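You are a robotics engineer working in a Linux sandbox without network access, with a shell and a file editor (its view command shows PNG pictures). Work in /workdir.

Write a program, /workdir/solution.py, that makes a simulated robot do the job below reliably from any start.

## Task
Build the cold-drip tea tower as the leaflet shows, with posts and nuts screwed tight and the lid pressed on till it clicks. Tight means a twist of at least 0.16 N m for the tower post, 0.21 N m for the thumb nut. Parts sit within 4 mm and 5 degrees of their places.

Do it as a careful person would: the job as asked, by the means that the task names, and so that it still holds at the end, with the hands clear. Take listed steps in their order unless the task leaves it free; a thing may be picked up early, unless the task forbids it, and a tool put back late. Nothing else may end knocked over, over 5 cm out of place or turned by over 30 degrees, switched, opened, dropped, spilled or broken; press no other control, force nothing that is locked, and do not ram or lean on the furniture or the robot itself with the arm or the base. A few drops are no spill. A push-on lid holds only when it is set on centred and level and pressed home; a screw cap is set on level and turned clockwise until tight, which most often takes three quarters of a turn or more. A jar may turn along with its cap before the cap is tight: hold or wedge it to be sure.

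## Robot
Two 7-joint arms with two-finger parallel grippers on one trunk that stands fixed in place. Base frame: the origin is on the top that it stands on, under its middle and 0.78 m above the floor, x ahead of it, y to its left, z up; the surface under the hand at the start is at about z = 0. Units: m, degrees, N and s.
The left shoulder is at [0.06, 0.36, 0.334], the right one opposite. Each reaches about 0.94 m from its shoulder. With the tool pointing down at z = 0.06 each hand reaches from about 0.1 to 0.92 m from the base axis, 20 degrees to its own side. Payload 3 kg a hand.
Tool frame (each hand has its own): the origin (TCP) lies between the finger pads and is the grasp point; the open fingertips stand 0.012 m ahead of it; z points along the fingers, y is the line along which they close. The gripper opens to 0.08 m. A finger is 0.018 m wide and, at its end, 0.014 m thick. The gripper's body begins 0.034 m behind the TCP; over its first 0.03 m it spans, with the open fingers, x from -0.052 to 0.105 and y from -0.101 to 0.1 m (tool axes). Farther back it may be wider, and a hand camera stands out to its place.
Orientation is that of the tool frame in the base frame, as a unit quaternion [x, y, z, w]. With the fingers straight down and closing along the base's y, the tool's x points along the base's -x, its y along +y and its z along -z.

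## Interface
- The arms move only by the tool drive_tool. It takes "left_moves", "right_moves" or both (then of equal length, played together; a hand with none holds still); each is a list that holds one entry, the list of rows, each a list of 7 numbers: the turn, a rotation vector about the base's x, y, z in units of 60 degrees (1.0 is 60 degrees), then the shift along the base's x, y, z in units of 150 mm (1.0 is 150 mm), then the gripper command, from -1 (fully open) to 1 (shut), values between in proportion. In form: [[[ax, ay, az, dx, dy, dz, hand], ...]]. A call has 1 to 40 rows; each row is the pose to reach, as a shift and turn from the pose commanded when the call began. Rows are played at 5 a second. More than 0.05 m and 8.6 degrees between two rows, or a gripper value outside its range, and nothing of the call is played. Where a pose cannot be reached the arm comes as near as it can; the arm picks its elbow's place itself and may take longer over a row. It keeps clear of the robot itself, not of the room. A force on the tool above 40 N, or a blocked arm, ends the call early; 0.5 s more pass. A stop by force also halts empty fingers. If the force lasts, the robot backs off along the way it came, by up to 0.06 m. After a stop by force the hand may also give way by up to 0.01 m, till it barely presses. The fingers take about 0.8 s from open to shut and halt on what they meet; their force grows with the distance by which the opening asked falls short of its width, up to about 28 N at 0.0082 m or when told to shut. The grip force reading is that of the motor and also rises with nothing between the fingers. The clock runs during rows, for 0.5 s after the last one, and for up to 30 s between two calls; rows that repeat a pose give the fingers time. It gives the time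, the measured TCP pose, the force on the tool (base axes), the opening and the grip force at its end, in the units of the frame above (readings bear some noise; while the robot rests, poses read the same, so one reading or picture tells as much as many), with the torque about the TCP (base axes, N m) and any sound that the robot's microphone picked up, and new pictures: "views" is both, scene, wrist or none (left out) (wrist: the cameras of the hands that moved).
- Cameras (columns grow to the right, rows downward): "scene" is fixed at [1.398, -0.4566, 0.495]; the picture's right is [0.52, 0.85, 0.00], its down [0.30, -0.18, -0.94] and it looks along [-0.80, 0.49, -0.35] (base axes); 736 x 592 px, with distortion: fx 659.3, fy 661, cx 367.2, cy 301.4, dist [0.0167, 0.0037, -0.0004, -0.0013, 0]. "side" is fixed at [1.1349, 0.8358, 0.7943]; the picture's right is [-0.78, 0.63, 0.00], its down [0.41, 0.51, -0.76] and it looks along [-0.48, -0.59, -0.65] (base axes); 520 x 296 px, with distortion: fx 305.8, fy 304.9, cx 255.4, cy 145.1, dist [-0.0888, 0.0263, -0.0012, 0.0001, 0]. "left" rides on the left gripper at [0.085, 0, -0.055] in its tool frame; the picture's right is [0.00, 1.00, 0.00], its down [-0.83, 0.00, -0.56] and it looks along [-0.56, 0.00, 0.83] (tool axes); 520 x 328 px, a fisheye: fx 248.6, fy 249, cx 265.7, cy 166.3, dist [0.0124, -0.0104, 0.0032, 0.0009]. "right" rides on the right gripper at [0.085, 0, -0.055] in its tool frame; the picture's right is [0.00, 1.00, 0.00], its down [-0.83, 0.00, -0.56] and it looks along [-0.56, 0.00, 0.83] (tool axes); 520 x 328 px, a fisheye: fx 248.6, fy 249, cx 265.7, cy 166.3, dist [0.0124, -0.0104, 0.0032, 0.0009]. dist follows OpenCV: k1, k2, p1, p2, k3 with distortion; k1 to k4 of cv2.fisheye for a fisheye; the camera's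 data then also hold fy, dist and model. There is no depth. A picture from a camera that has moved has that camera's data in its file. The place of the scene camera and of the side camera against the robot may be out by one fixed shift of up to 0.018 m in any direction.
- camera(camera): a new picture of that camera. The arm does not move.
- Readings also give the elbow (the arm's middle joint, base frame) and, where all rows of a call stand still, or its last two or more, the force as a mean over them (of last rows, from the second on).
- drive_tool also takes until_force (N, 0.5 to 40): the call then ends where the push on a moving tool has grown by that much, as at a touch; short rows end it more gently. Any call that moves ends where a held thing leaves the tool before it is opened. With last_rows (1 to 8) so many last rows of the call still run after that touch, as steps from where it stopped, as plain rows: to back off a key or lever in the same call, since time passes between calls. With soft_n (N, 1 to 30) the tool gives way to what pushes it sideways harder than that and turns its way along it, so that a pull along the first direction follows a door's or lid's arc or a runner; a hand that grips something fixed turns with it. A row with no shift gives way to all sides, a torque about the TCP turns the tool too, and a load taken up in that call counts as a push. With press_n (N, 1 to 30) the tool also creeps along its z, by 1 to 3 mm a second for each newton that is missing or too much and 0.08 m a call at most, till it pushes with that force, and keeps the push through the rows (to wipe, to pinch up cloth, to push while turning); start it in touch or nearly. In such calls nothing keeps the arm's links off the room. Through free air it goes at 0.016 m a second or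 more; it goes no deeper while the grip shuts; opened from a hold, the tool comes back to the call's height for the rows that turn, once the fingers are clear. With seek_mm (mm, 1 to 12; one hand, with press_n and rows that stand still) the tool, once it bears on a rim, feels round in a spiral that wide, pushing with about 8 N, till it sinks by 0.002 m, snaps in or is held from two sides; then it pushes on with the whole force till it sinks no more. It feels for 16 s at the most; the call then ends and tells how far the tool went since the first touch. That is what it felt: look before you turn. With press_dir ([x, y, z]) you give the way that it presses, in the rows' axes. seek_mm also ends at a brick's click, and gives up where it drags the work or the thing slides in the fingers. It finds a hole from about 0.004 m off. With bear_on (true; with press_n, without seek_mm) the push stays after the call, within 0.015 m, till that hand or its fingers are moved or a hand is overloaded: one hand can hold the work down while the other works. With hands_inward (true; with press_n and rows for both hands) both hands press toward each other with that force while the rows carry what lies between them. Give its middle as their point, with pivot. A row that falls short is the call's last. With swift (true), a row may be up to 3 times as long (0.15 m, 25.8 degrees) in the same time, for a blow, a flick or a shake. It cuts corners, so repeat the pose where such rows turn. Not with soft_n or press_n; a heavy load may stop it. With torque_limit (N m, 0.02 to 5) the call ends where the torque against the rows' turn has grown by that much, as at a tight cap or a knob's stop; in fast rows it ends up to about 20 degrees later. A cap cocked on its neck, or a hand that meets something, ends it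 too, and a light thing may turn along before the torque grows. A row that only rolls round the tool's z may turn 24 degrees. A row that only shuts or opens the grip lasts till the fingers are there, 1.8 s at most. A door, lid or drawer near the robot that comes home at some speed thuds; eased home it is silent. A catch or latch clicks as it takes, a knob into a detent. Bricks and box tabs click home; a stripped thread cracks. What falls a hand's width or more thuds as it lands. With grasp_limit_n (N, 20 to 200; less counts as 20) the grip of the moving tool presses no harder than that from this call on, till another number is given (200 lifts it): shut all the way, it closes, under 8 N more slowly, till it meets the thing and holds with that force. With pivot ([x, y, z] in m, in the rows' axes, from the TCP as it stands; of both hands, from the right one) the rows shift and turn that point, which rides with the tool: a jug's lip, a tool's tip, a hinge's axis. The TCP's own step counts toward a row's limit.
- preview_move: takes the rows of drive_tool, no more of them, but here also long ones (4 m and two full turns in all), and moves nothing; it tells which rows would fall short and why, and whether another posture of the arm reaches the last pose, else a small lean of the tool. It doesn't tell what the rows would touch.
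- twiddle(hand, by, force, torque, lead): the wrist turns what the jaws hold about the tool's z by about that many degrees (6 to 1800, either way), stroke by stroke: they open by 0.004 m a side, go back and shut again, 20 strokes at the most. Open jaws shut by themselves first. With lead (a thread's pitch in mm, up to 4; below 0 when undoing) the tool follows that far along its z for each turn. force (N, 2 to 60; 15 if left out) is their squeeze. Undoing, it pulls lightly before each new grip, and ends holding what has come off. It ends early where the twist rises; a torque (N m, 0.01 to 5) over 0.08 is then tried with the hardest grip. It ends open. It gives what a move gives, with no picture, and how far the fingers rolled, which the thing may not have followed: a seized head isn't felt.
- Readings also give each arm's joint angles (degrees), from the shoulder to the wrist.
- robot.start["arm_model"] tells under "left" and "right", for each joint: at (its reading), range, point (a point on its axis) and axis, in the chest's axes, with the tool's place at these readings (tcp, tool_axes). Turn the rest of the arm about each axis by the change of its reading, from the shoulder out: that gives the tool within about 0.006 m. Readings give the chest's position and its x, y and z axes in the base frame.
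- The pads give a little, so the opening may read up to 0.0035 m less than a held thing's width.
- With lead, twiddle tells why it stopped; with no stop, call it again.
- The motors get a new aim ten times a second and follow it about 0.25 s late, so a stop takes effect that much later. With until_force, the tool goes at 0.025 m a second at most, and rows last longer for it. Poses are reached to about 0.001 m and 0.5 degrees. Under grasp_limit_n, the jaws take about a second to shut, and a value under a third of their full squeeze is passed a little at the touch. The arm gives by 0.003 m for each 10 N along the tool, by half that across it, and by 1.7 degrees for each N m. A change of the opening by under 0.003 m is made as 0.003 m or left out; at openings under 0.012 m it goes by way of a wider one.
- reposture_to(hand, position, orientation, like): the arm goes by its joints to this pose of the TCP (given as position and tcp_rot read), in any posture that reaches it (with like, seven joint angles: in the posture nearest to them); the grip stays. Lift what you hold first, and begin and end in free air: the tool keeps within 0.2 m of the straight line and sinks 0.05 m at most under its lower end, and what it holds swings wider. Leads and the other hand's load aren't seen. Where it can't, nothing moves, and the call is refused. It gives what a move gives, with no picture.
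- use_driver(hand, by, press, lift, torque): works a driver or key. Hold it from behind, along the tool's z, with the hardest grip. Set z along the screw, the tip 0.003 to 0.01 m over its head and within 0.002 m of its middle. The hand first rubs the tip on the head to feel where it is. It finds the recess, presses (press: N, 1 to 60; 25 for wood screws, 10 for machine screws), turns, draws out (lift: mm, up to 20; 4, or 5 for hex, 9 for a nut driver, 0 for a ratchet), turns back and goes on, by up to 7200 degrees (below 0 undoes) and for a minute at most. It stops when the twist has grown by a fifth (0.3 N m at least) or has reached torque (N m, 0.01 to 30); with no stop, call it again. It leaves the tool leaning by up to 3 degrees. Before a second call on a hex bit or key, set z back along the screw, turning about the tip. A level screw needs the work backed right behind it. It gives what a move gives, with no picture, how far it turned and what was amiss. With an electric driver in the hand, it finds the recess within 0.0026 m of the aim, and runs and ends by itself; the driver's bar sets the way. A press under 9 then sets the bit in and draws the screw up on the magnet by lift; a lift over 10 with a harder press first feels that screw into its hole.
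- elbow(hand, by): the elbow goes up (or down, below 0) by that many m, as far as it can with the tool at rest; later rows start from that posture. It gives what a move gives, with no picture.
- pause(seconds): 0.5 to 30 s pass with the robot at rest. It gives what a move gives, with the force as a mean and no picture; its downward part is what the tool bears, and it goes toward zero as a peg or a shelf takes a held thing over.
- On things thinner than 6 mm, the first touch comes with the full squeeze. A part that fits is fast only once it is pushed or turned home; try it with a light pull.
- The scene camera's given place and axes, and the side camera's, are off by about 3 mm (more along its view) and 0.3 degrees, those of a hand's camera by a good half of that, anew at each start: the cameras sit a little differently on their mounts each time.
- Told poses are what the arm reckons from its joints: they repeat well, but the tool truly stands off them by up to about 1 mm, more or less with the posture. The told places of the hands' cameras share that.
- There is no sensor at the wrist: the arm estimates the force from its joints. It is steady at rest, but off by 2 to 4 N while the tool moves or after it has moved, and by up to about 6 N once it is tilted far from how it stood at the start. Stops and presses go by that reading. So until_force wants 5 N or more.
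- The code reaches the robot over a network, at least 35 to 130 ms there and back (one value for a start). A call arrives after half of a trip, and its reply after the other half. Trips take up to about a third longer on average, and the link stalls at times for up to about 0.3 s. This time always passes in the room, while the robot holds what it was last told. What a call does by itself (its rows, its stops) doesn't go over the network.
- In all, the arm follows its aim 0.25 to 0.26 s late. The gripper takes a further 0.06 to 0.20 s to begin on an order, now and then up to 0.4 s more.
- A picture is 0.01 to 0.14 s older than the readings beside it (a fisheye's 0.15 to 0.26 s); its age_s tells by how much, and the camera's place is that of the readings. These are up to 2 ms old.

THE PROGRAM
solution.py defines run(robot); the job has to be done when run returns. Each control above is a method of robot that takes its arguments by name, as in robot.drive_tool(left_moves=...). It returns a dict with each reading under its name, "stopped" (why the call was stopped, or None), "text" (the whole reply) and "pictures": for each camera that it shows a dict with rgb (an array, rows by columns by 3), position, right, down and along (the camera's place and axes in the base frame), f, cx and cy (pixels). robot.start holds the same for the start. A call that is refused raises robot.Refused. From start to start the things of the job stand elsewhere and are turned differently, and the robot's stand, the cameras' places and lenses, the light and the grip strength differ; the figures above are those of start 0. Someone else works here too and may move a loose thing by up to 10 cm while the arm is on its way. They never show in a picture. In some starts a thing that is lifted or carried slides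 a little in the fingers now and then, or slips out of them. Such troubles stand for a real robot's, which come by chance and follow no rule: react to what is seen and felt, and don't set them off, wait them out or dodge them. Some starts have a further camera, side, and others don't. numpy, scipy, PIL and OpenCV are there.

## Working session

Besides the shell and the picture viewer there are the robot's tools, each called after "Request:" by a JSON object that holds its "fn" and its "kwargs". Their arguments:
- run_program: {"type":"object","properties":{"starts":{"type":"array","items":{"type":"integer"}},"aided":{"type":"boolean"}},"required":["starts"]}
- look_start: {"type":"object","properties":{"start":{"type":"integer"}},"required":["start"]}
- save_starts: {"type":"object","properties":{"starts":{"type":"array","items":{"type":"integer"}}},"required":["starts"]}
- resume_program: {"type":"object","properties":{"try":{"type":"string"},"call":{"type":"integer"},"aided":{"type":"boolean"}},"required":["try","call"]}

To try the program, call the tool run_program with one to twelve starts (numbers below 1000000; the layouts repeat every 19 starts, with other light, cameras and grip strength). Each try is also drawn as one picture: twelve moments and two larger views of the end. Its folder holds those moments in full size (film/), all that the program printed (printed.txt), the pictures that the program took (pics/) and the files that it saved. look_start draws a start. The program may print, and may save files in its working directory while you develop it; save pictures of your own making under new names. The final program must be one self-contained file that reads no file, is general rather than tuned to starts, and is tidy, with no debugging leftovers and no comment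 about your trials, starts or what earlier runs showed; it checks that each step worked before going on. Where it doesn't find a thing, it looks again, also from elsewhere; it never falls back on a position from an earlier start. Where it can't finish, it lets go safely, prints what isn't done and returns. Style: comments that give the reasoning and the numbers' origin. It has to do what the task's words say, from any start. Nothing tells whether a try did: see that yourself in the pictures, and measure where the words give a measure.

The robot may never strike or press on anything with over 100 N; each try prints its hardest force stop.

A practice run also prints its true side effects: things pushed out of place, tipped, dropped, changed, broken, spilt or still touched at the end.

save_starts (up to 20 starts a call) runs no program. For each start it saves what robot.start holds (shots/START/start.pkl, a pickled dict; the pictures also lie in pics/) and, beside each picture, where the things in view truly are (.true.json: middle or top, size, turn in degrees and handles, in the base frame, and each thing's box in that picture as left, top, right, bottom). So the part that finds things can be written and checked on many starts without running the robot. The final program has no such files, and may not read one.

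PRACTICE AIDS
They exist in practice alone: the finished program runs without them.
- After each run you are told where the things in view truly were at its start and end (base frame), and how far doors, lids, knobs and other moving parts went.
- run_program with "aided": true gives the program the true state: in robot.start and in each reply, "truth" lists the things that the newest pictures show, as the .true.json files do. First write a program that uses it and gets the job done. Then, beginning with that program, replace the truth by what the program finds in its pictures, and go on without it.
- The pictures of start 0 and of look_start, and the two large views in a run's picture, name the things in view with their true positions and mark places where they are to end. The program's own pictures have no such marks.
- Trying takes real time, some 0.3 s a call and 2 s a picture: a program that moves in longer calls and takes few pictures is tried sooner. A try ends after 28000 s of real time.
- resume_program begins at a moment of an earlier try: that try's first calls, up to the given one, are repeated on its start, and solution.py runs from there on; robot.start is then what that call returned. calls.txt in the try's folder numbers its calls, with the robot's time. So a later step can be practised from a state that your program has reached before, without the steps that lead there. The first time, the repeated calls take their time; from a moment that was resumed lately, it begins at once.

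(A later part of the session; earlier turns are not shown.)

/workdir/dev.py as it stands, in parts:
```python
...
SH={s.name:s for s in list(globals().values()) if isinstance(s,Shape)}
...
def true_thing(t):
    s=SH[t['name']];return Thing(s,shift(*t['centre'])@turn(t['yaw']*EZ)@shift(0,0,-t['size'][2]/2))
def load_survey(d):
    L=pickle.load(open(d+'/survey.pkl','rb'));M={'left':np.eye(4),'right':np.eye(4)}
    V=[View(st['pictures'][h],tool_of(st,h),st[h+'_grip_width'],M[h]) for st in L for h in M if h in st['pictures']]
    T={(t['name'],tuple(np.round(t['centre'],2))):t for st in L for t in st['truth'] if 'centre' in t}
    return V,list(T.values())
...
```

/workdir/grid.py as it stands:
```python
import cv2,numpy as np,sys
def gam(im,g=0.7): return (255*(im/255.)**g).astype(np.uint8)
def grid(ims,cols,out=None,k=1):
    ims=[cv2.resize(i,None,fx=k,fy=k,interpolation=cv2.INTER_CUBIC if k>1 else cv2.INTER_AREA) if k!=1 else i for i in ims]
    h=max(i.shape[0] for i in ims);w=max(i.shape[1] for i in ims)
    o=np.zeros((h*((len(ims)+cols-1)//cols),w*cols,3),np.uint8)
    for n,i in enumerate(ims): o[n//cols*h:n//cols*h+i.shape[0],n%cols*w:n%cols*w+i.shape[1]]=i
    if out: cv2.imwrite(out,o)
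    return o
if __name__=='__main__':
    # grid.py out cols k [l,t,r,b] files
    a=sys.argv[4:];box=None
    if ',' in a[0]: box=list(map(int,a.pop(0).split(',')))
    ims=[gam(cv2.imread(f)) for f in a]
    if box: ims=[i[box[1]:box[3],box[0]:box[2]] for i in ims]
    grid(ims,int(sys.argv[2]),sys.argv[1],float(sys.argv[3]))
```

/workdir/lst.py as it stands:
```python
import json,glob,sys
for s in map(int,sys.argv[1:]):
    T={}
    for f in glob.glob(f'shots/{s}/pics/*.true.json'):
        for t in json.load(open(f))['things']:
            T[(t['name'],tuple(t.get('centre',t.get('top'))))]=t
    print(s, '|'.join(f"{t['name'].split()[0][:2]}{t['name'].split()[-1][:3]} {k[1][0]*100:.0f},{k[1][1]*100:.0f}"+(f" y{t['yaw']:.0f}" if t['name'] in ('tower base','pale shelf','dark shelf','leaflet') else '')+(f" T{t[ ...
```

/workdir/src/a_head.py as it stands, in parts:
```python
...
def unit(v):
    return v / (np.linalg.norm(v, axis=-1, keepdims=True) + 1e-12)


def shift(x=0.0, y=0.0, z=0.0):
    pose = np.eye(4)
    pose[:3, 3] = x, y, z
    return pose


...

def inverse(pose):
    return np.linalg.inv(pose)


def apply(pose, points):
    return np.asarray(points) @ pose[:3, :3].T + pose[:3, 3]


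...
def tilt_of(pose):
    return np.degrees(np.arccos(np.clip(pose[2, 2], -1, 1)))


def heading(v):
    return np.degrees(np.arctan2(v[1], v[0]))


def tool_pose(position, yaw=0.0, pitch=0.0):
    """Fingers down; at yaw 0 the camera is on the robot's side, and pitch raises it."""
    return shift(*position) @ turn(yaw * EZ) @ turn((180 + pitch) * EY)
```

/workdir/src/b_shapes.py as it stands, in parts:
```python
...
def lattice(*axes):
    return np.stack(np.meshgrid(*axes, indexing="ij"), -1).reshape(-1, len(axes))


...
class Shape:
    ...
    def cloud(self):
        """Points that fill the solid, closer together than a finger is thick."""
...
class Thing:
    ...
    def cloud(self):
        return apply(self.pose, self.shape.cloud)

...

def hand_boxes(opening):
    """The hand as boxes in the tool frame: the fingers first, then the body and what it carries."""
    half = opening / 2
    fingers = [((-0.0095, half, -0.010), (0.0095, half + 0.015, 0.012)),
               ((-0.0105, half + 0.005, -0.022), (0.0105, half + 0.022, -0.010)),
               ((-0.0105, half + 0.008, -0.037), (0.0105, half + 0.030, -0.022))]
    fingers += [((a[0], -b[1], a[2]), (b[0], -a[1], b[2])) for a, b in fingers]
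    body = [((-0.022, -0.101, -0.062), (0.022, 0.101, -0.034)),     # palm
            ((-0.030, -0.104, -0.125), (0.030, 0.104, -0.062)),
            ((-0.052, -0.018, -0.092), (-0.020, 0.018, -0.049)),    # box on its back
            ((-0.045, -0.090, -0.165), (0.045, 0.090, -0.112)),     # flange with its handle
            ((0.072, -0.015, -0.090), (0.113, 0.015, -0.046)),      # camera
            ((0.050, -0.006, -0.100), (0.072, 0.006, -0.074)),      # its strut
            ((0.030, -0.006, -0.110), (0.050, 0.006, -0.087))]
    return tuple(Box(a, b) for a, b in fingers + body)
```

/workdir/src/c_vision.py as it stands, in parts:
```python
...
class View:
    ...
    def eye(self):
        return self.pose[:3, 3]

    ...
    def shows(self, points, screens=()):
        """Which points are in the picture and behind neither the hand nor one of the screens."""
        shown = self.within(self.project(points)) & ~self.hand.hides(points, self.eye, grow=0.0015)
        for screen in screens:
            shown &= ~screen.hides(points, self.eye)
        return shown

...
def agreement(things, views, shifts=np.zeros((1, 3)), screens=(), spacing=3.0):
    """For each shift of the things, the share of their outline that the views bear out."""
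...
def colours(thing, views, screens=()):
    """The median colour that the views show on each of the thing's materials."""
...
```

```bash
cd /workdir && cat src/c_vision.py src/d_search.py dev.py probe_lib.py
```

```text
# ---------------------------------------------------------------- pictures

def sample(image, pixels):
    """The image's values at pixel positions of any shape (..., 2)."""
    flat = pixels.reshape(-1, 2).astype(np.float32)
    rows = -(-len(flat) // 4096)        # remap takes at most 32767 columns
    if not rows:
        return np.zeros(pixels.shape[:-1] + image.shape[2:], image.dtype)
    where = np.resize(flat, (rows, min(len(flat), 4096), 2))
    values = cv2.remap(image, where, None, cv2.INTER_LINEAR)
    return values.reshape(-1, *image.shape[2:])[:len(flat)].reshape(pixels.shape[:-1] + image.shape[2:])


def edge_field(image, faint):
    """Each pixel's edge direction as (cos, sin) of twice its angle, so that its sign drops out.

    The length goes to 1 for edges clearly stronger than faint, which makes the field
    indifferent to the light; against clutter a template scores about 0.
    """
    gx = cv2.Sobel(image, cv2.CV_32F, 1, 0, scale=1 / 8)
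    gy = cv2.Sobel(image, cv2.CV_32F, 0, 1, scale=1 / 8)
    ones = np.ones(3, np.float32)
    xx, xy, yy = (gx * gx) @ ones, (gx * gy) @ ones, (gy * gy) @ ones
    return np.dstack([xx - yy, 2 * xy]) / (xx + yy + faint ** 2)[..., None]


def doubled(normals):
    x, y = normals[..., 0], normals[..., 1]
    return np.stack([x * x - y * y, 2 * x * y], -1)


class View:
    """A hand camera's picture, with where it was taken from."""
    FAINT = 3.0     # grey levels per pixel: about three times the gradient of the grain
    CONE = 62       # the fisheye's picture ends this far from its axis

    def __init__(self, picture, tool, opening, mount):
        self.tool = tool
        self.hand = Thing(Shape("hand", boxes=hand_boxes(opening)[:7]), tool)
        self.told = np.eye(4)
        axes = np.array([picture["right"], picture["down"], picture["along"]]).T
        self.told[:3, :3] = Rotation.from_matrix(axes).as_matrix()
        self.told[:3, 3] = picture["position"]
        self.mount = mount      # this camera's correction, shared by all of its views
        self.focal = np.array([picture["f"], picture.get("fy", picture["f"])])
        self.centre = np.array([picture["cx"], picture["cy"]])
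        self.bend = np.append(np.asarray(picture["dist"])[::-1], 1.0)
        self.image = cv2.GaussianBlur(picture["rgb"].astype(np.float32), (0, 0), 0.6)
        self.edges = edge_field(self.image, self.FAINT * np.sqrt(3))

    @property
    def pose(self):
        return self.told @ self.mount

    @property
    def eye(self):
        return self.pose[:3, 3]

    def project(self, points):
        pose = self.pose
        local = (points - pose[:3, 3]) @ pose[:3, :3]
        aside = np.hypot(local[..., 0], local[..., 1]) + 1e-12
        angle = np.minimum(np.arctan2(aside, local[..., 2]), 1.5)
        scale = angle * np.polyval(self.bend, angle ** 2) / aside
        return local[..., :2] * scale[..., None] * self.focal + self.centre

    def within(self, pixels):
        size = np.array(self.image.shape[1::-1])
        aside = np.linalg.norm((pixels - self.centre) / self.focal, axis=-1)
        return ((pixels > 3) & (pixels < size - 4)).all(-1) & (aside < np.radians(self.CONE))

    def shows(self, points, screens=()):
        """Which points are in the picture and behind neither the hand nor one of the screens."""
        shown = self.within(self.project(points)) & ~self.hand.hides(points, self.eye, grow=0.0015)
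        for screen in screens:
            shown &= ~screen.hides(points, self.eye)
        return shown

    @cached_property
    def open_area(self):
        """1 where the picture shows the room, 0 on the hand and outside the lens's circle."""
        rows, columns = self.image.shape[:2]
        area = self.within(np.dstack(np.meshgrid(np.arange(columns), np.arange(rows)))).astype(np.uint8)
        for low, high, _ in self.hand.shape.boxes:
            for y in np.linspace(low[1], high[1], 9)[:-1]:     # in slices, as the lens bends lines
                corners = lattice((low[0], high[0]), (y, y + (high[1] - low[1]) / 8), (low[2], high[2]))
                outline = self.project(apply(self.tool, corners)).astype(np.int32)
                cv2.fillConvexPoly(area, cv2.convexHull(outline), 0)
        return cv2.erode(area, np.ones((9, 9))).astype(np.float32)

    def outline(self, things, screens=(), spacing=3.0):
        """The things' visible edge points, about spacing pixels apart, and their normals in the picture."""
        points, tangents = [], []
        for thing in things:
            step = spacing * np.linalg.norm(thing.middle - self.eye) / self.focal[0]
            spots, along = thing.shape.edges(apply(inverse(thing.pose), self.eye), step)
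            spots = apply(thing.pose, spots)
            shown = self.shows(spots, [s for s in (*things, *screens) if s is not thing])
            points.append(spots[shown])
            tangents.append(along[shown] @ thing.pose[:3, :3].T)
        points, tangents = np.concatenate(points), np.concatenate(tangents)
        along = unit(self.project(points + 1e-4 * tangents) - self.project(points))
        return points, along[:, ::-1] * (1, -1)

    def nearest_edges(self, points, normals, reach):
        """For each point, how many pixels along its normal the likeliest edge lies, and how clear it is."""
        steps = np.arange(-np.ceil(reach) - 1.5, np.ceil(reach) + 1.6, 0.5)
        across = self.project(points)[:, None] + steps[:, None] * normals[:, None]
        beside = (normals[:, ::-1] * (1, -1))[:, None]
        profile = sum(sample(self.image, across + k * beside) for k in (-1, 0, 1)) / 3
        slope = np.linalg.norm(profile[:, 2:] - profile[:, :-2], axis=-1) / np.sqrt(3)
        before, at, after, steps = slope[:, :-2], slope[:, 1:-1], slope[:, 2:], steps[2:-2]
        clear = at ** 2 / (at ** 2 + (1.5 * self.FAINT) ** 2) * ((at >= before) & (at > after))
        best = np.arange(len(points)), np.argmax(clear * np.exp(-(steps / reach) ** 2), 1)
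        bow = np.minimum(before[best] + after[best] - 2 * at[best], -1e-6)
        return steps[best[1]] + np.clip((before[best] - after[best]) / bow, -1, 1) / 4, clear[best]

    def pull(self, points, normals):
        """Pixels along the normals for each metre that the points move along x, y and z."""
        here = self.project(points)
        return np.stack([((self.project(points + 1e-5 * axis) - here) * normals).sum(1) / 1e-5
                         for axis in (EX, EY, EZ)], 1)


# ---------------------------------------------------------------- fitting models to pictures

# How far a pose may be expected to be off: along x, y, z (m) and about them (degrees).
# The 0.7 mm in height allows for the arm's own error of up to 1 mm.
STANDING = np.array([0.02, 0.02, 0.0007, 0.05, 0.05, 10])
LOOSE = np.array([0.02, 0.02, 0.02, 15, 15, 15])
EDGE_NOISE = 1.0        # pixels; more than a single edge's scatter, as neighbours err alike


def edge_equations(view, points, normals, about, reach):
    """Weighted rows of (pixels per shift and per degree about a point) = (pixels missing)."""
    miss, clear = view.nearest_edges(points, normals, reach)
    pull = view.pull(points, normals)
    rows = np.hstack([pull, np.radians(np.cross(points - about, pull))])
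    weight = np.sqrt(clear) / (1 + (2.5 * miss / reach) ** 2) / EDGE_NOISE
    return rows * weight[:, None], miss * weight


def fit(things, views, slack, screens=(), reaches=(5, 4, 3, 2, 1.5), about=None):
    """Move the things, as one rigid body, till their edges lie on those in the views.

    slack is a vector like STANDING, or a 6 x n matrix whose columns are the likely motions.
    """
    modes = np.diag(slack) if np.ndim(slack) == 1 else slack
    about = things[0].middle if about is None else about
    used = np.zeros(modes.shape[1])
    for reach in reaches:
        outlines = [(view, *view.outline(things, screens)) for view in views]
        moved = np.eye(4)
        for _ in range(2):
            rows, miss = map(np.concatenate, zip(*(
                edge_equations(view, apply(moved, points), normals, about, reach)
                for view, points, normals in outlines)))
            rows = rows @ modes
            change = np.linalg.solve(rows.T @ rows + np.eye(len(used)), rows.T @ miss - used)
            used += change
            step = modes @ change
            moved = shift(*step[:3]) @ turn(step[3:], about) @ moved
            about = about + step[:3]
        for thing in things:
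            thing.pose = moved @ thing.pose


def agreement(things, views, shifts=np.zeros((1, 3)), screens=(), spacing=3.0):
    """For each shift of the things, the share of their outline that the views bear out."""
    total, count = np.zeros(len(shifts)), 10      # a few points alone prove nothing
    for view in views:
        points, normals = view.outline(things, screens, spacing)
        found = sample(view.edges, view.project(points + shifts[:, None]))
        total += np.einsum("spk,pk->s", found, doubled(normals))
        count += len(points)
    return total / count


def slide(things, views, shifts, screens=()):
    """Move the things by that one of the shifts which agrees best; gives the agreement."""
    scores = agreement(things, views, shifts, screens, spacing=5.0)
    for thing in things:
        thing.pose = shift(*shifts[np.argmax(scores)]) @ thing.pose
    return scores.max()


def level_shifts(reach, step):
    side = spaced(-reach, reach, step)
    return lattice(side, side, [0.0])


def colours(thing, views, screens=()):
    """The median colour that the views show on each of the thing's materials."""
    found = {}
    for stuff, patch in thing.shape.patches.items():
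        points = apply(thing.pose, patch)
        seen = np.concatenate([sample(view.image, view.project(points[view.shows(points, (thing, *screens))]))
                               for view in views])
        if len(seen) >= 5 * len(views):
            found[stuff] = np.median(seen, 0)
    return found
# ---------------------------------------------------------------- finding things on the table

class Chart:
    """Several views laid over each other on level planes above a patch of the table.

    An outline is sharp only on the plane at its own height, where all views agree on it;
    reflections and things of another height smear out.
    """
    CELL = 0.002

    def __init__(self, views, low, high):
        xs, ys = (np.arange(a, b, self.CELL) for a, b in zip(low, high))
        self.ground = np.dstack([*np.meshgrid(xs, ys), np.zeros((len(ys), len(xs)))])
        self.views = views
        self.fields = {}

    def layers(self, z):
        """Each view's picture of the plane at height z, and a weight that favours steep, near sight."""
        rows, columns = self.ground.shape[:2]
        coarse = cv2.resize(self.ground, (columns // 3, rows // 3)) + z * EZ
        for view in self.views:
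            ray = view.eye - coarse
            steep = np.clip(unit(ray)[..., 2], 0, 1) ** 3 / np.linalg.norm(ray, axis=-1)
            pixels, steep = (cv2.resize(a.astype(np.float32), (columns, rows))
                             for a in (view.project(coarse), steep))
            yield (cv2.remap(view.image, pixels, None, cv2.INTER_LINEAR),
                   cv2.remap(view.open_area, pixels, None, cv2.INTER_NEAREST) * steep)

    def edges(self, z):
        level = round(z / 0.004)
        if level not in self.fields:
            total, weights = 0, 0.2
            for image, weight in self.layers(level * 0.004):
                total = total + edge_field(image, 2.5 * View.FAINT) * weight[..., None]
                weights = weights + weight
            self.fields[level] = total / weights[..., None]
        return self.fields[level]

    def matches(self, z, points, tangents):
        """For each cell, how well a level outline at height z, centred there, is borne out."""
        cells = np.round(points[:, :2] / self.CELL).astype(int)
        half = np.abs(cells).max()
        kernel = np.zeros((2 * half + 1, 2 * half + 1, 2), np.float32)
        np.add.at(kernel, (cells[:, 1] + half, cells[:, 0] + half), -doubled(tangents) / len(points))
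        return sum(cv2.filter2D(self.edges(z)[..., k], -1, kernel[..., k], borderType=cv2.BORDER_CONSTANT)
                   for k in (0, 1))

    def colour(self, z):
        """The plane's colour, taken from the darker views: a glint on the table is in few of them."""
        total, weights = 0, 1e-9
        for image, weight in self.layers(z):
            weight = weight / (image.sum(2) / 100 + 0.3) ** 2
            total, weights = total + image * weight[..., None], weights + weight
        return total / weights[..., None]

    def peaks(self, scores, count):
        """The best cells (row, column) that are at least 2 cm from a better one."""
        cells = np.argwhere(scores >= cv2.dilate(scores, np.ones((21, 21))))
        return [tuple(cell) for cell in cells[np.argsort(-scores[tuple(cells.T)])[:count]]]

    def round_guesses(self, shape, count=5):
        ring = max(shape.rings, key=lambda r: (round(r.radius / 0.004), r.z))
        scores = self.matches(ring.z, *circle(ring, 0.001))
        return [Thing(shape, shift(*self.ground[cell]), scores[cell]) for cell in self.peaks(scores, count)]

    def board_guesses(self, shape, count=3):
        low, high, _ = shape.boxes[0]
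        points, tangents = shape.edges(EZ, 0.002)
        yaws = np.arange(0, 180, 3)
        scores = np.array([self.matches(max(high[2], BASE_TOP), apply(spin, points), apply(spin, tangents))
                           for spin in (turn(yaw * EZ) for yaw in yaws)])
        return [Thing(shape, shift(*self.ground[cell]) @ turn(yaws[scores.argmax(0)[cell]] * EZ)
                      @ shift(z=max(BASE_TOP - high[2], 0)), scores.max(0)[cell])
                for cell in self.peaks(scores.max(0), count)]
"""offline helpers: from dev import *"""
import glob,pickle,json,time
for f in sorted(glob.glob('/workdir/src/*.py')): exec(compile(open(f).read(),f,'exec'))
from grid import grid,gam
np.set_printoptions(precision=4,suppress=True,linewidth=170)
SH={s.name:s for s in list(globals().values()) if isinstance(s,Shape)}
def tool_of(st,h):
    T=np.eye(4);T[:3,:3]=Rotation.from_quat(st[h+'_tcp_rot']).as_matrix();T[:3,3]=st[h+'_position'];return T
def true_thing(t):
    s=SH[t['name']];return Thing(s,shift(*t['centre'])@turn(t['yaw']*EZ)@shift(0,0,-t['size'][2]/2))
def load_survey(d):
    L=pickle.load(open(d+'/survey.pkl','rb'));M={'left':np.eye(4),'right':np.eye(4)}
    V=[View(st['pictures'][h],tool_of(st,h),st[h+'_grip_width'],M[h]) for st in L for h in M if h in st['pictures']]
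    T={(t['name'],tuple(np.round(t['centre'],2))):t for st in L for t in st['truth'] if 'centre' in t}
    return V,list(T.values())
def draw(v,things,k=3,crop=True,screens=(),pad=12):
    im=cv2.resize(gam(v.image.clip(0,255))[...,::-1],None,fx=k,fy=k,interpolation=cv2.INTER_CUBIC)
    if not things: return im
    u=(v.project(v.outline(things,screens)[0])+.5)*k-.5
    for p in np.round(u).astype(int): im[p[1]:p[1]+1+(k>2.5),p[0]:p[0]+1+(k>2.5)]=(255,0,255)
    if crop and len(u):
        a=np.maximum(u.min(0).astype(int)-int(pad*k),0);b=u.max(0).astype(int)+int(pad*k);im=im[a[1]:b[1],a[0]:b[0]]
    return im
def tiles(ims,cols,size,out='/workdir/v/a.png'):
    grid([cv2.resize(i,None,fx=size/max(i.shape[:2]),fy=size/max(i.shape[:2]),interpolation=cv2.INTER_AREA) for i in ims],cols,out)
import numpy as np, time, pickle
from scipy.spatial.transform import Rotation as Rot
DOWN=np.diag([-1.,1,-1])
def rz(a): return Rot.from_euler('z',a,degrees=True).as_matrix()
def ry(a): return Rot.from_euler('y',a,degrees=True).as_matrix()
def ori(yaw,pitch=0): return rz(yaw)@ry(pitch)@DOWN
class P:
    def __init__(s,robot):
        s.r=robot; s.st=robot.start; s.g={'left':-1,'right':-1}; s.log=[]
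    def pose(s,h): return np.array(s.st[h+'_position']),Rot.from_quat(s.st[h+'_tcp_rot']).as_matrix()
    def rows(s,h,p,R,step=.04,hold=1):
        p0,R0=s.pose(h); R=R0 if R is None else R; p=p0 if p is None else np.array(p)
        w=Rot.from_matrix(R@R0.T).as_rotvec(degrees=True); d=p-p0
        n=max(1,int(np.ceil(max(np.linalg.norm(d)/step,np.linalg.norm(w)/8))))
        return [[*(w*k/60),*(d*k/.15),s.g[h]] for k in list(np.arange(1,n+1)/n)+[1]*hold]
    def go(s,h,p=None,R=None,step=.04,hold=1,w=None,**kw):
        if w is not None: s.g[h]=1-2*w/.08
        t=time.time()
        s.st=s.r.drive_tool(**{h+'_moves':[[[float(x) for x in r] for r in s.rows(h,p,R,step,hold)]]},**kw)
        s.say(h,f'go {None if p is None else np.round(p,4)} {time.time()-t:.1f}s')
    def say(s,h,m=''):
        print(m,'t',s.st['clock'],s.st[h+'_position'],'F',s.st[h+'_force'],'T',s.st[h+'_torque'],'w',s.st[h+'_grip_width'],s.st[h+'_grip_force'],'q',np.round(s.st[h+'_joint angles']).astype(int).tolist(),s.st['stopped'])
    def pic(s,c):
        r=s.r.camera(camera=c); s.log.append((c,r,dict(s.st,pictures=None))); return r
    def save(s): pickle.dump(s.log,open('log.pkl','wb'))
    def look(s,h,target,dist,yaw,pitch=0):
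        R=ori(yaw,pitch); al=R@np.array([-.56,0,.83]); al/=np.linalg.norm(al)
        s.go(h,np.array(target)-al*dist-R@np.array([.085,0,-.055]),R,hold=2); return s.pic(h)
```

```bash
cd /workdir && python lst.py 0 4 && cat grid.py vis0.py && python -c "
import pickle
s=pickle.load(open('shots/0/start.pkl','rb'))
print(s.keys()); import json
print(s['arm_model']['right'])
print(s['text'][:1500])
"; cat shots/0/pics/*scene.true.json | head -c 1500
```

```text
0 dashe 55,49 y103|drspr 73,14|fisto 51,-26|lecha 59,9 T46|lelea 34,-21 y96|pashe 67,59 y-83 T17|stfun 67,-21|talid 71,-10|tecar 69,3|telid 30,33|thnut 68,23|thnut 71,36|tobas 57,23 y91|topos 52,-16|topos 52,-10|watan 43,12
4 dashe 62,44 y-70 T6|drspr 77,-8|fisto 78,2|lecha 71,-18 T46|pashe 69,28 y-175 T13|pablo 62,-20|stfun 80,-37|talid 78,-24|tecar 56,2|telid 40,18|thnut 81,14|thnut 85,-11|tobas 67,11 y93|topos 62,-31|topos 62,-26|watan 52,-14 T67
import cv2,numpy as np,sys
def gam(im,g=0.7): return (255*(im/255.)**g).astype(np.uint8)
def grid(ims,cols,out=None,k=1):
    ims=[cv2.resize(i,None,fx=k,fy=k,interpolation=cv2.INTER_CUBIC if k>1 else cv2.INTER_AREA) if k!=1 else i for i in ims]
    h=max(i.shape[0] for i in ims);w=max(i.shape[1] for i in ims)
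    o=np.zeros((h*((len(ims)+cols-1)//cols),w*cols,3),np.uint8)
    for n,i in enumerate(ims): o[n//cols*h:n//cols*h+i.shape[0],n%cols*w:n%cols*w+i.shape[1]]=i
    if out: cv2.imwrite(out,o)
    return o
if __name__=='__main__':
    # grid.py out cols k [l,t,r,b] files
    a=sys.argv[4:];box=None
    if ',' in a[0]: box=list(map(int,a.pop(0).split(',')))
    ims=[gam(cv2.imread(f)) for f in a]
    if box: ims=[i[box[1]:box[3],box[0]:box[2]] for i in ims]
    grid(ims,int(sys.argv[2]),sys.argv[1],float(sys.argv[3]))
import numpy as np,cv2,pickle,json,glob
from grid import *
def proj(c,P):
    Q=(np.asarray(P)-c['position'])@np.array([c['right'],c['down'],c['along']]).T
    r=np.hypot(Q[...,0],Q[...,1])+1e-12;k=c['dist']
    if c['model']=='fisheye':
        t=np.arctan2(r,Q[...,2]);s=t*(1+k[0]*t**2+k[1]*t**4+k[2]*t**6+k[3]*t**8)/r;x,y=Q[...,0]*s,Q[...,1]*s
    else:
        a,b=Q[...,0]/Q[...,2],Q[...,1]/Q[...,2];r2=a*a+b*b;s=1+k[0]*r2+k[1]*r2**2
        x=a*s+2*k[2]*a*b+k[3]*(r2+2*a*a);y=b*s+k[2]*(r2+2*b*b)+2*k[3]*a*b
    return np.stack([x*c['f']+c['cx'],y*c['fy']+c['cy']],-1)
def plane(c,o,u,v,ur,vr,res=.00025,tick=.01):
    a,b=np.meshgrid(np.arange(*ur,res),np.arange(*vr,res)[::-1]);P=np.array(o)+a[...,None]*np.array(u)+b[...,None]*np.array(v)
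    m=proj(c,P).astype(np.float32);im=cv2.remap(gam(c['rgb'])[...,::-1],m[...,0],m[...,1],cv2.INTER_CUBIC)
    for x in np.arange(np.ceil(ur[0]/tick),ur[1]/tick):
        for y in np.arange(np.ceil(vr[0]/tick),vr[1]/tick):
            cv2.circle(im,(int(round((x*tick-ur[0])/res)),im.shape[0]-1-int(round((y*tick-vr[0])/res))),1,(0,0,255) if x==0 or y==0 else (255,255,0) if x%5 and y%5 else (0,255,0),-1)
    return im
def truth(s):
    T={}
    for f in glob.glob(f'shots/{s}/pics/*.true.json'):
        for t in json.load(open(f))['things']: T[(t['name'],tuple(t.get('centre',t.get('top'))))]=t
    return list(T.values())
def shot(s): return pickle.load(open(f'shots/{s}/start.pkl','rb'))
dict_keys(['stopped', 'text', 'clock', 'left_position', 'left_tcp_rot', 'left_force', 'left_torque', 'left_grip_width', 'left_grip_force', 'left_joint angles', 'left_elbow', 'right_position', 'right_tcp_rot', 'right_force', 'right_torque', 'right_grip_width', 'right_grip_force', 'right_joint angles', 'right_elbow', 'chest position', 'chest axes', 'pictures', 'arm_model'])
{'at': [-16.22, -12.77, 35.18, 141.96, 9.72, 48.92, 12.02], 'range': [[-164.0, 164.0], [-99.0, 99.0], [-164.0, 164.0], [6.0, 174.0], [-164.0, 164.0], [-33.0, 179.0], [-209.0, 119.0]], 'point': [[0.06, -0.36, 0.0], [0.06, -0.36, 0.0], [-0.0071, -0.3405, 0.3082], [0.0693, -0.3132, 0.3231], [0.4021, -0.2291, 0.1322], [0.4021, -0.2291, 0.1322], [0.4883, -0.211, 0.0253]], 'axis': [[0.0, 0.0, 1.0], [0.2794, 0.9602, 0.0], [-0.2123, 0.0618, 0.9753], [-0.3112, 0.9418, -0.1274], [0.738, 0.155, -0.6568], [-0.2056, 0.9786, 0.0], [0.0004, 0.0, -1.0]], 'slides': [False, False, False, False, False, False, False], 'tcp': [0.4883, -0.211, -0.0747], 'tool_axes': [[-1.0, 0.0027, -0.0004], [0.0027, 1.0, 0.0], [0.0004, 0.0, -1.0]]}
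clock: 0.0
left_position: [0.5292, 0.3189, 0.2562]
left_tcp_rot: [0.0, 1.0, 0.0, 0.0]
left_force: [0.0, 0.0, 0.0]
left_torque: [0.0, 0.0, 0.0]
left_grip_width: 0.08
left_grip_force: 0.0
left_joint angles: [0.3, -7.3, 4.7, 139.1, 0.8, 48.2, 4.5]
left_elbow: [0.101, 0.3533, 0.6581]
right_position: [0.4884, -0.2108, 0.2591]
right_tcp_rot: [0.001, 1.0, 0.0, 0.0]
right_force: [0.0, 0.0, 0.0]
right_torque: [0.0, 0.0, 0.0]
right_grip_width: 0.08
right_grip_force: 0.0
right_joint angles: [-16.2, -12.8, 35.2, 142.0, 9.7, 48.9, 12.0]
right_elbow: [0.0689, -0.3129, 0.657]
chest position: [0.0001, 0.0002, 0.3342]
chest axes: [[1.0, 0.0004, 0.0], [-0.0004, 1.0, 0.0], [0.0, 0.0, 1.0]]
{"time_s": 0.0, "things": [{"name": "tower base", "centre": [0.569, 0.23, 0.017], "size": [0.21, 0.12, 0.034], "yaw": 91.0, "tilt": 0, "foot_top_z": [0.0, 0.034], "box": [384, 320, 520, 380]}, {"name": "pale shelf", "centre": [0.666, 0.594, 0.014], "size": [0.2, 0.058, 0.012], "yaw": -83.0, "tilt": 17, "foot_top_z": [0.0, 0.028], "box": [590, 301, 675, 347]}, {"name": "dark shelf", "centre": [0.545, 0.492, 0.018], "size": [0.2, 0.058, 0.012], "yaw": 103.0, "tilt": 0, "foot_top_z": [0.012, 0.024], "box": [507, 294, 587, 332]}, {"name": "tea carafe", "centre": [0.692, 0.027, 0.031], "size": [0.056, 0.056, 0.062], "yaw": -177.0, "tilt": 0, "foot_top_z": [0.0, 0.062], "box": [377, 367, 415, 423]}, {"name": "steel funnel", "centre": [0.667, -0.207, 0.014], "size": [0.058, 0.058, 0.027], "yaw": -31.0, "tilt": 0, "foot_top_z": [0.0, 0.027], "box": [214, 424, 259, 459]}, {"name": "leaf chamber", "centre": [0.588, 0.089, 0.027], "size": [0.053, 0.053, 0.072], "yaw": -62.0, "tilt": 46, "foot_top_z": [-0.02, 0.075], "box": [375, 336, 419, 378]}, {"name": "filter stone", "centre": [0.513, -0.256, 0.019], "size": [0.042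, 0.042, 0.038], "yaw": -36.0, "tilt": 0, "foot_top_z": [0.0, 0.038], "box": [152, 388, 183, 420]}, {"name": "drip spreader", "centre": [0.729, 0.145, 0.009], "size": [0.054, 0.054, 0.018], "yaw": -107.0, "tilt": 0, "foot_top_z": [0.0, 0.018], "box": [456, 384, 493, 410]}, {"name": "water tank", "centre": [0.43, 0.118, 0.052], "size": [0.059, 0.059, 0.104], "yaw": 12.0, "ti
```

View /workdir/start0/pics/000_scene.png

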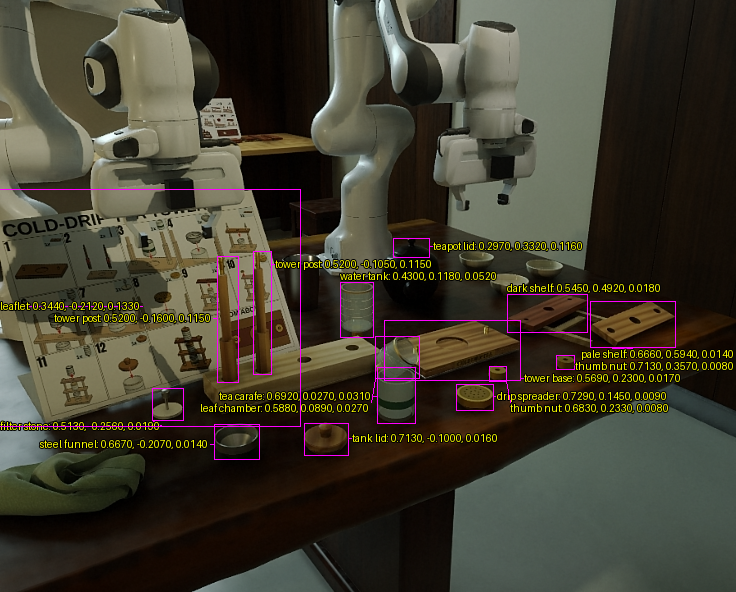

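```bash
cd /workdir
python - <<'E'
import re
s=open('/workdir/src/a_head.py').read()
s=s.replace("from scipy.spatial.transform import Rotation","from scipy.spatial import cKDTree\nfrom scipy.spatial.transform import Rotation")
s=s.replace('''def inverse(pose):''','''def frame(position, axes):
    """The pose with that origin and those x, y and z axes (which may be rounded)."""
    pose = shift(*position)
    pose[:3, :3] = Rotation.from_matrix(np.transpose(axes)).as_matrix()
    return pose


def inverse(pose):''')
s=s.replace('''    return np.asarray(points) @ pose[:3, :3].T + pose[:3, 3]
''','''    """The points as moved by a pose, or by each of a stack of poses."""
    origin = pose[:3, 3] if pose.ndim == 2 else pose[:, None, :3, 3]
    return np.asarray(points) @ np.swapaxes(pose[..., :3, :3], -1, -2) + origin
''')
s=s.replace("np.clip(pose[2, 2], -1, 1)","np.clip(pose[..., 2, 2], -1, 1)")
open('/workdir/src/a_head.py','w').write(s)
s=open('/workdir/src/c_vision.py').read()
s=s.replace('''        self.told = np.eye(4)
        axes = np.array([picture["right"], picture["down"], picture["along"]]).T
        self.told[:3, :3] = Rotation.from_matrix(axes).as_matrix()
        self.told[:3, 3] = picture["position"]
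''','''        self.told = frame(picture["position"], [picture["right"], picture["down"], picture["along"]])
''')
open('/workdir/src/c_vision.py','w').write(s)
E
cat > src/e_reach.py <<'E'
# ---------------------------------------------------------------- reach and clearance

class Linkage:
    """One arm's joints, worked on stacks of poses, with balls that enclose its links."""
    BENT = 36       # the elbow is straight at 27 degrees, where the arm is hard to steer

    def __init__(self, model, chest):
        self.rest = np.array(model["at"])
        self.low, self.high = np.transpose(model["range"])
        self.low[3] = self.BENT
        self.points = apply(chest, model["point"])
        self.axes = unit(np.array(model["axis"]) @ chest[:3, :3].T)
        self.tool = chest @ frame(model["tcp"], model["tool_axes"])
        self.shoulder = self.points[0]
        _, _, upper, elbow, wrist, _, flange = self.points
        _, _, along_upper, hinge, along_fore, across, along_tool = self.axes
        inward = -across * np.sign(across[1] * self.shoulder[1])    # the wrist's motor stands out this way
        balls = [(2, upper - d * along_upper, 0.063) for d in (0.04, 0.10, 0.16, 0.22)]
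        balls += [(2, elbow + d * hinge, 0.058) for d in (-0.06, 0, 0.06)]
        balls += [(4, wrist - d * along_fore + side * inward, radius) for d, side, radius in (
            (0.33, 0, 0.06), (0.28, 0, 0.06), (0.22, 0, 0.057), (0.18, 0.05, 0.045), (0.14, 0.08, 0.035),
            (0.10, 0.087, 0.035), (0.06, 0.093, 0.035), (0, 0.082, 0.054), (0, 0.04, 0.054), (0, -0.005, 0.054))]
        balls += [(5, flange - d * along_tool, 0.049) for d in (0.06, 0.10, 0.145)]
        balls += [(5, (wrist + flange - 0.107 * along_tool) / 2, 0.05)]
        self.links, self.centres, self.radii = map(np.array, zip(*balls))

    def motions(self, joints):
        """How each of the seven links has moved from its rest, for each row of joint angles."""
        motions = [np.eye(4)]
        for point, axis, angles in zip(self.points, self.axes, (joints - self.rest).T):
            step = np.tile(np.eye(4), (len(joints), 1, 1))
            step[:, :3, :3] = Rotation.from_rotvec(angles[:, None] * axis, degrees=True).as_matrix()
            step[:, :3, 3] = point - step[:, :3, :3] @ point
            motions.append(motions[-1] @ step)
        return np.stack(motions[1:], 1)

    def tools(self, joints):
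        return self.motions(joints)[:, -1] @ self.tool

    def balls(self, joints):
        motions = self.motions(joints)[:, self.links]
        return np.einsum("nbij,bj->nbi", motions[..., :3, :3], self.centres) + motions[..., :3, 3]

    def follow(self, joints, poses, free=np.ones(7), rounds=12):
        """The nearest joint angles for the poses, and their least distance from a limit (-1: out of reach)."""
        joints = np.broadcast_to(joints, (len(poses), 7)).astype(float)
        lever = 0.3     # weighs turns against shifts
        for _ in range(rounds):
            motions = self.motions(joints)
            tools = motions[:, -1] @ self.tool
            axes = np.einsum("nbij,bj->nbi", motions[..., :3, :3], self.axes)
            points = np.einsum("nbij,bj->nbi", motions[..., :3, :3], self.points) + motions[..., :3, 3]
            rates = np.dstack([np.cross(axes, tools[:, None, :3, 3] - points), lever * axes]) * free[:, None]
            askew = Rotation.from_matrix(poses[:, :3, :3] @ tools[:, :3, :3].swapaxes(1, 2)).as_rotvec()
            miss = np.hstack([poses[:, :3, 3] - tools[:, :3, 3], lever * askew])
            step = np.degrees(rates @ np.linalg.solve(rates.swapaxes(1, 2) @ rates + 1e-4 * np.eye(6),
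                                                      miss[..., None]))[..., 0]
            joints += step / np.maximum(np.abs(step).max(1, keepdims=True) / 25, 1)
            joints = np.clip(joints, self.low, self.high)
        spare = np.minimum(joints - self.low, self.high - joints).min(1)
        return joints, np.where(np.linalg.norm(miss, axis=1) < 0.001, spare, -1)

    def solve(self, poses, swivel):
        """Like follow, from an elbow-up posture whose third joint stays at swivel."""
        out = poses[:, :3, 3] - 0.2 * poses[:, :3, 2] - self.shoulder
        joints = np.tile([0.0, 30, 0, 100, 0, 50, 0], (len(poses), 1))
        joints[:, 0] = heading(out.T) * self.axes[0, 2] - 0.7 * swivel
        joints[:, 2] = swivel
        askew = inverse(self.tools(joints)) @ poses
        roll = heading((askew[:, 0, 0] + askew[:, 1, 1], askew[:, 1, 0] - askew[:, 0, 1]))
        middle = (self.low[6] + self.high[6]) / 2
        joints[:, 6] = (roll * (self.axes[6] @ self.tool[:3, 2]) - middle + 180) % 360 - 180 + middle
        return self.follow(joints, poses, free=np.array([1, 1, 0, 1, 1, 1, 1]), rounds=16)


class Obstacles:
    """The table and a cloud of points that the arm has to keep off."""
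    FAR = 0.05      # gaps wider than this are all the same

    def __init__(self, things):
        self.points = np.concatenate([thing.cloud() for thing in things])
        self.tree = cKDTree(self.points)

    def gaps(self, points, radii=0.0):
        """For each row of points or balls, the narrowest gap to the cloud."""
        distances = self.tree.query(points, distance_upper_bound=self.FAR + np.max(radii))[0]
        return np.minimum((distances - radii).min(-1), self.FAR)

    def hand_gaps(self, tools, opening):
        """For each tool pose, the gaps at the fingers and at the hand's body."""
        low, high = (np.array(side, np.float32) for side in list(zip(*hand_boxes(opening)))[:2])
        corners = np.array([lattice(*zip(a, b)) for a, b in zip(low, high)])
        gaps = np.empty((len(tools), len(low)))
        for gap, tool in zip(gaps, tools):
            local = apply(inverse(tool), self.points).astype(np.float32)
            local = local[((local > low.min(0) - self.FAR) & (local < high.max(0) + self.FAR)).all(1), None]
            outside = np.maximum(np.maximum(low - local, local - high), 0)
            gap[:] = np.sqrt(np.einsum("pbk,pbk->pb", outside, outside).min(0, initial=self.FAR ** 2))
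            gap[:] = np.minimum(gap, apply(tool, corners)[..., 2].min(1))
        return np.stack([gaps[:, :FINGER_BOXES].min(1), gaps[:, FINGER_BOXES:].min(1)], 1)

    def arm_gaps(self, linkage, joints):
        balls = linkage.balls(joints)
        return np.minimum(self.gaps(balls, linkage.radii), (balls[..., 2] - linkage.radii).min(1))
E
python - <<'E'
s=open('/workdir/src/b_shapes.py').read()
s=s.replace('def hand_boxes(opening):','FINGER_BOXES = 6\n\n\ndef hand_boxes(opening):')
open('/workdir/src/b_shapes.py','w').write(s)
s=open('/workdir/src/c_vision.py').read()
s=s.replace('hand_boxes(opening)[:7]','hand_boxes(opening)[:FINGER_BOXES + 1]')
open('/workdir/src/c_vision.py','w').write(s)
E
cat > t.py <<'E'
from dev import *
s=pickle.load(open('shots/0/start.pkl','rb'))
ch=frame(s['chest position'],s['chest axes'])
print(s['arm_model']['left']['axis'])
for h in ('left','right'):
    L=Linkage(s['arm_model'][h],ch)
    S=pickle.load(open('runs/003_start19/survey.pkl','rb'))
    L=Linkage(S[0]['arm_model'][h],frame(S[0]['chest position'],S[0]['chest axes']))
    for st in S[1:4]:
        print(L.tools(np.array([st[h+'_joint angles']]))[0,:3,3]-st[h+'_position'],st[h+'_joint angles'])
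    P=np.array([tool_pose((.6,.1,.05),y,p) for p in (0,30,-55,90) for y in range(0,360,10)])
    for sw in (0,35):
        t=time.time();q,m=L.solve(P,sw);print(time.time()-t);print(m.reshape(4,-1).astype(int))
E
python t.py; cat runs/005_start15/printed.txt | cut -c1-220 | sed -n 10,30p
```

```text
[[0.0, 0.0, -1.0], [0.0056, 1.0, 0.0], [0.1264, -0.0007, -0.992], [0.0865, 0.9962, 0.0103], [-0.743, 0.0576, 0.6668], [0.0774, 0.997, 0.0001], [0.0007, -0.0001, 1.0]]
[-0.0005  0.0008 -0.0005] [9.0, 38.8, 5.5, 62.4, 0.2, 93.5, 14.0]
[-0.0001  0.0006 -0.    ] [-8.7, 36.2, -1.2, 66.4, -1.8, 92.2, -9.5]
[-0.0002  0.0001  0.0001] [-8.8, 2.2, -1.5, 115.6, -2.1, 72.2, -9.7]
0.01566314697265625
[[58 58 58 58 53 43 33 23 13  3 -1 -1 -1  4 14 24 34 44 54 58 58 58 58 58 58 58 58 58 58 58 58 58 58 58 58 58]
 [51 52 54 55 57 59 60 62 59 57 55 53 -1 -1 -1 16 16 37 43 48 54 56 57 60 62 60 59 57 55 54 52 51 49 48 48 49]
 [-1 -1 -1 -1 -1 -1 -1 -1 -1 -1 -1  2  6  9 -1 -1 -1 -1 11 21 31 39 45 49 52 56 58 59 55 53 40 25  8 -1 -1 -1]
 [-1 -1 -1 -1 16 28 34 39 43 46 49 45 32 -1 -1 -1 -1  7 21 34 47 49 46 42 38 33 27 12 -1 -1 -1 -1 -1 -1 -1 -1]]
0.015015125274658203
[[56 56 47 37 27 17  7 -1 -1 -1 -1 10 20 30 40 50 56 56 56 56 56 56 56 56 56 56 56 56 56 56 56 56 56 56 56 56]
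 [44 45 47 48 50 52 50 46 41 37 33 30 -1 -1 39 44 49 55 54 55 55 57 57 56 55 53 52 50 48 46 45 44 43 43 43 43]
 [-1 -1 -1 -1 -1 -1 -1 -1 -1  5  8 12 16  6 -1 -1 -1 -1 11 22 30 34 38 42 45 49 52 54 55 51 39 20 -1 -1 -1 -1]
 [-1 -1 -1 -1 14 21 26 31 35 38 40 42 44 -1 -1 -1 -1 -1  0 13 25 36 37 34 30 26 20 11 -1 -1 -1 -1 -1 -1 -1 -1]]
[-0.0003  0.0003  0.    ] [1.6, 33.5, -2.4, 70.8, 1.3, 90.7, -0.9]
[-0.0003  0.0006 -0.0001] [19.8, 55.0, 3.7, 34.2, 2.7, 104.7, 22.6]
[ 0.0003 -0.0001 -0.    ] [20.8, 10.6, 4.9, 104.9, 3.5, 73.4, 24.5]
0.015092134475708008
[[49 49 49 49 49 49 49 49 49 49 49 49 49 49 49 49 49 49 49 49 49 39 29 19  9 -1 -1 -1 -1  8 18 28 38 48 49 49]
 [ 4 -1 -1 -1 -1 -1 -1 -1  2 15 24 31 38 44 48 50 51 52 53 48 42 36 29 -1 -1 -1 31 37 42 48 48 44 39 32 24 16]
 [-1 -1 -1 -1 -1  7 27 43 52 51 49 46 42 35 22 -1 -1 -1 -1 -1 -1 -1 -1 -1 -1 -1 -1 -1 -1 -1 -1 -1 -1 -1 -1 -1]
 [-1 -1 -1 -1 -1 -1 -1 -1 -1 -1 -1 -1 -1  6 25 32 36 40 38 25 12 -1 -1 -1 -1 -1 37 41 37 32 25  8 -1 -1 -1 -1]]
0.014813899993896484
[[41 41 41 41 41 41 41 41 41 41 41 41 41 41 41 41 41 41 41 41 41 41 41 39 29 19  9 -1 -1 -1 -1  8 18 28 38 41]
 [ 4 -1 -1 -1 -1 -1 -1 -1  0 12 21 29 36 38 41 42 44 45 45 45 45 44 43 42 41 17 -1  1 14 24 32 39 36 33 25 16]
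 [-1 -1 -1 -1 -1 -1  3 44 45 44 42 39 36 31 24  0 -1 -1 -1 -1 -1 -1 -1 -1 -1 -1 -1 -1 -1 -1 -1 -1 -1 -1 -1 -1]
 [-1 -1 -1 -1 -1 -1 -1 -1 -1 -1 -1 -1 -1  6 19 24 29 24 14  4 -1 -1 -1 -1 -1 -1 35 32 29 25 19 10 -1 -1 -1 -1]]
```

```bash
cd /workdir && cat > t.py <<'E'
from dev import *
R=[CARAFE,FUNNEL,CHAMBER,TANK,STONE,SPREADER,NUT,LID]
out={}
for d in sorted(glob.glob('runs/003*')):
    V,T=load_survey(d)
    for t in T:
        if t['name'] not in SH or t['tilt']>3 or 'leaflet' in t['name']: continue
        th=true_thing(t)
        vs=sorted(V,key=lambda v:np.linalg.norm(v.eye-th.middle)+9*(1-v.shows(th.middle[None])[0]))[:5]
        fit([th],vs,STANDING,reaches=(2,1.5))
        row=[]
        if th.shape in R:
            for s in R:
                o=Thing(s,shift(*th.pose[:2,3],th.pose[2,3] if s is th.shape else 0));fit([o],vs,STANDING,reaches=(2,1.5));row.append(agreement([o],vs)[0])
        else: row=[agreement([th],vs)[0]]
        c=colours(th,vs)
        out.setdefault(t['name'],[]).append(' '.join('%2d'%(100*r) for r in row)+' | '+' '.join(f"{k} {v.mean():3.0f} {np.log(v[0]/v[1]):.2f} {np.log(v[2]/v[1]):.2f}" for k,v in c.items()))
for k,v in out.items():
    print(k);print('\n'.join(v[:6]))
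E
python t.py
```

```text
tower base
79 | wood  82 0.28 -0.60
75 | wood  80 0.21 -0.62
73 | wood  78 0.30 -0.58
81 | wood  98 0.26 -0.62
80 | wood  79 0.26 -0.63
74 | wood  78 0.27 -0.63
dark shelf
74 | red wood  61 0.50 -0.46
82 | red wood  63 0.61 -0.59
84 | red wood  56 0.51 -0.51
tea carafe
74 41 56 14 22 38 17 37 | glass  54 -0.13 -0.19
64 32 55 10 17 28  7 29 | glass  54 -0.12 -0.22
69 40 50 13 23 37 10 35 | glass  47 -0.15 -0.13
81 46 63 13 25 45 12 42 | glass  66 -0.06 -0.20
75 42 47 23 17 39  7 34 | glass  46 -0.07 -0.24
71 39 44  9 24 39 11 30 | glass  60 -0.15 -0.15
steel funnel
32 75  3 10 28 56 21 37 | steel  37 -0.03 -0.21
30 78  6 10 30 59 25 40 | steel  47 -0.05 -0.15
17 64  6 10 19 41  4 35 | steel  40 -0.06 -0.22
40 81 19 19 33 68 35 42 | steel  60 0.09 -0.20
27 62 13 18 23 43 21 36 | steel  38 -0.05 -0.34
21 64  9 11 27 53 18 39 | steel  67 0.04 -0.22
filter stone
 9 18  3  0 64 25 13 13 | white  73 0.08 -0.31
 9 12  6  6 74 38 10 15 | white  70 -0.02 -0.28
 3 12 -3  1 77 25  6 26 | white 121 -0.03 -0.12
 8 22  0  6 79 30 14  9 | white 109 0.06 -0.21
 7 11  6  4 80 27  8 15 | white  79 0.04 -0.34
 9 21  0  9 74 28 10 21 | white  80 0.03 -0.31
drip spreader
26 52  5 10 32 81 13 58 | brass  55 0.26 -1.16
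37 65 22 13 35 78  9 60 | brass  27 0.30 -1.76
19 41  4  2 37 70 17 58 | brass  62 0.22 -1.17
35 71 21  8 34 85  9 62 | brass  58 0.34 -1.41
31 64  5  7 34 85 14 64 | brass  41 0.28 -1.53
36 64 13 15 37 82 13 62 | brass  57 0.24 -1.25
water tank
37 50 24 61 22 32 16 30 | glass  63 -0.08 -0.21
19 17 16 52 12 15 10 16 | glass  81 -0.04 -0.31
tower post
51 | wood  48 0.36 -0.90
46 | wood  54 0.29 -0.95
45 | wood  44 0.32 -1.04
50 | wood  48 0.26 -0.93
40 | wood  43 0.33 -0.95
40 | wood  47 0.31 -0.86
thumb nut
 1  4 -1  0  6  2 74  0 | brass 104 0.16 -0.96
 4  4  1 -1  7  4 76  0 | brass  96 0.16 -0.96
 3  1  0  2 10  2 81  8 | brass  90 0.09 -0.99
-1  5  2  4  5  7 76  9 | brass  91 0.13 -0.98
 0 11 -1  0  6  6 59 -2 | brass  87 0.23 -0.99
 5  6  3  1  6  8 73  0 | brass  88 0.22 -0.94
tank lid
28 54  4  9 14 55 11 75 | wood  45 0.42 -0.76
27 51  3  5 12 51  5 78 | wood  54 0.30 -0.75
17 39  3  0  8 47 13 67 | wood  51 0.33 -0.71
30 56 18  7 11 42  6 73 | wood  38 0.45 -0.86
18 35 10  9 10 34 10 45 | wood  65 0.10 -0.52
14 34 -2  2 11 44 14 69 | wood  37 0.37 -0.86
parts block
71 | light wood  98 0.10 -0.47
74 | light wood  88 0.03 -0.38
81 | light wood  81 0.11 -0.49
81 | light wood 108 0.16 -0.48
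78 | light wood  88 0.11 -0.44
64 | light wood  79 0.07 -0.51
pale shelf
81 | wood  80 0.20 -0.67
90 | wood 100 0.22 -0.61
90 | wood  89 0.23 -0.64
leaf chamber
15 11 44 14 11  8  2  9 | glass  88 -0.04 -0.32
53 42 78 15 20 45 21 20 | glass  72 -0.03 -0.19
41 31 57 15 19 30  8 14 | glass  63 -0.13 -0.22
steel beaker
29 | 
```

```bash
cd /workdir && cat > t.py <<'E'
from dev import *
ims=[]
for d in sorted(glob.glob('runs/003*'))[:6:2]:
    V,T=load_survey(d)
    v=V[-4]
    im=cv2.GaussianBlur(v.image,(0,0),1.5)+2
    rg=np.log(im[...,0]/im[...,1]);bg=np.log(im[...,2]/im[...,1])
    ims+=[gam(v.image,.6)[...,::-1],np.dstack([bg*200+200,rg*0+100,rg*300+50]).clip(0,255).astype(np.uint8)]
grid(ims,2,'v/a.png')
E
python t.py
```

```text
(no output)
```

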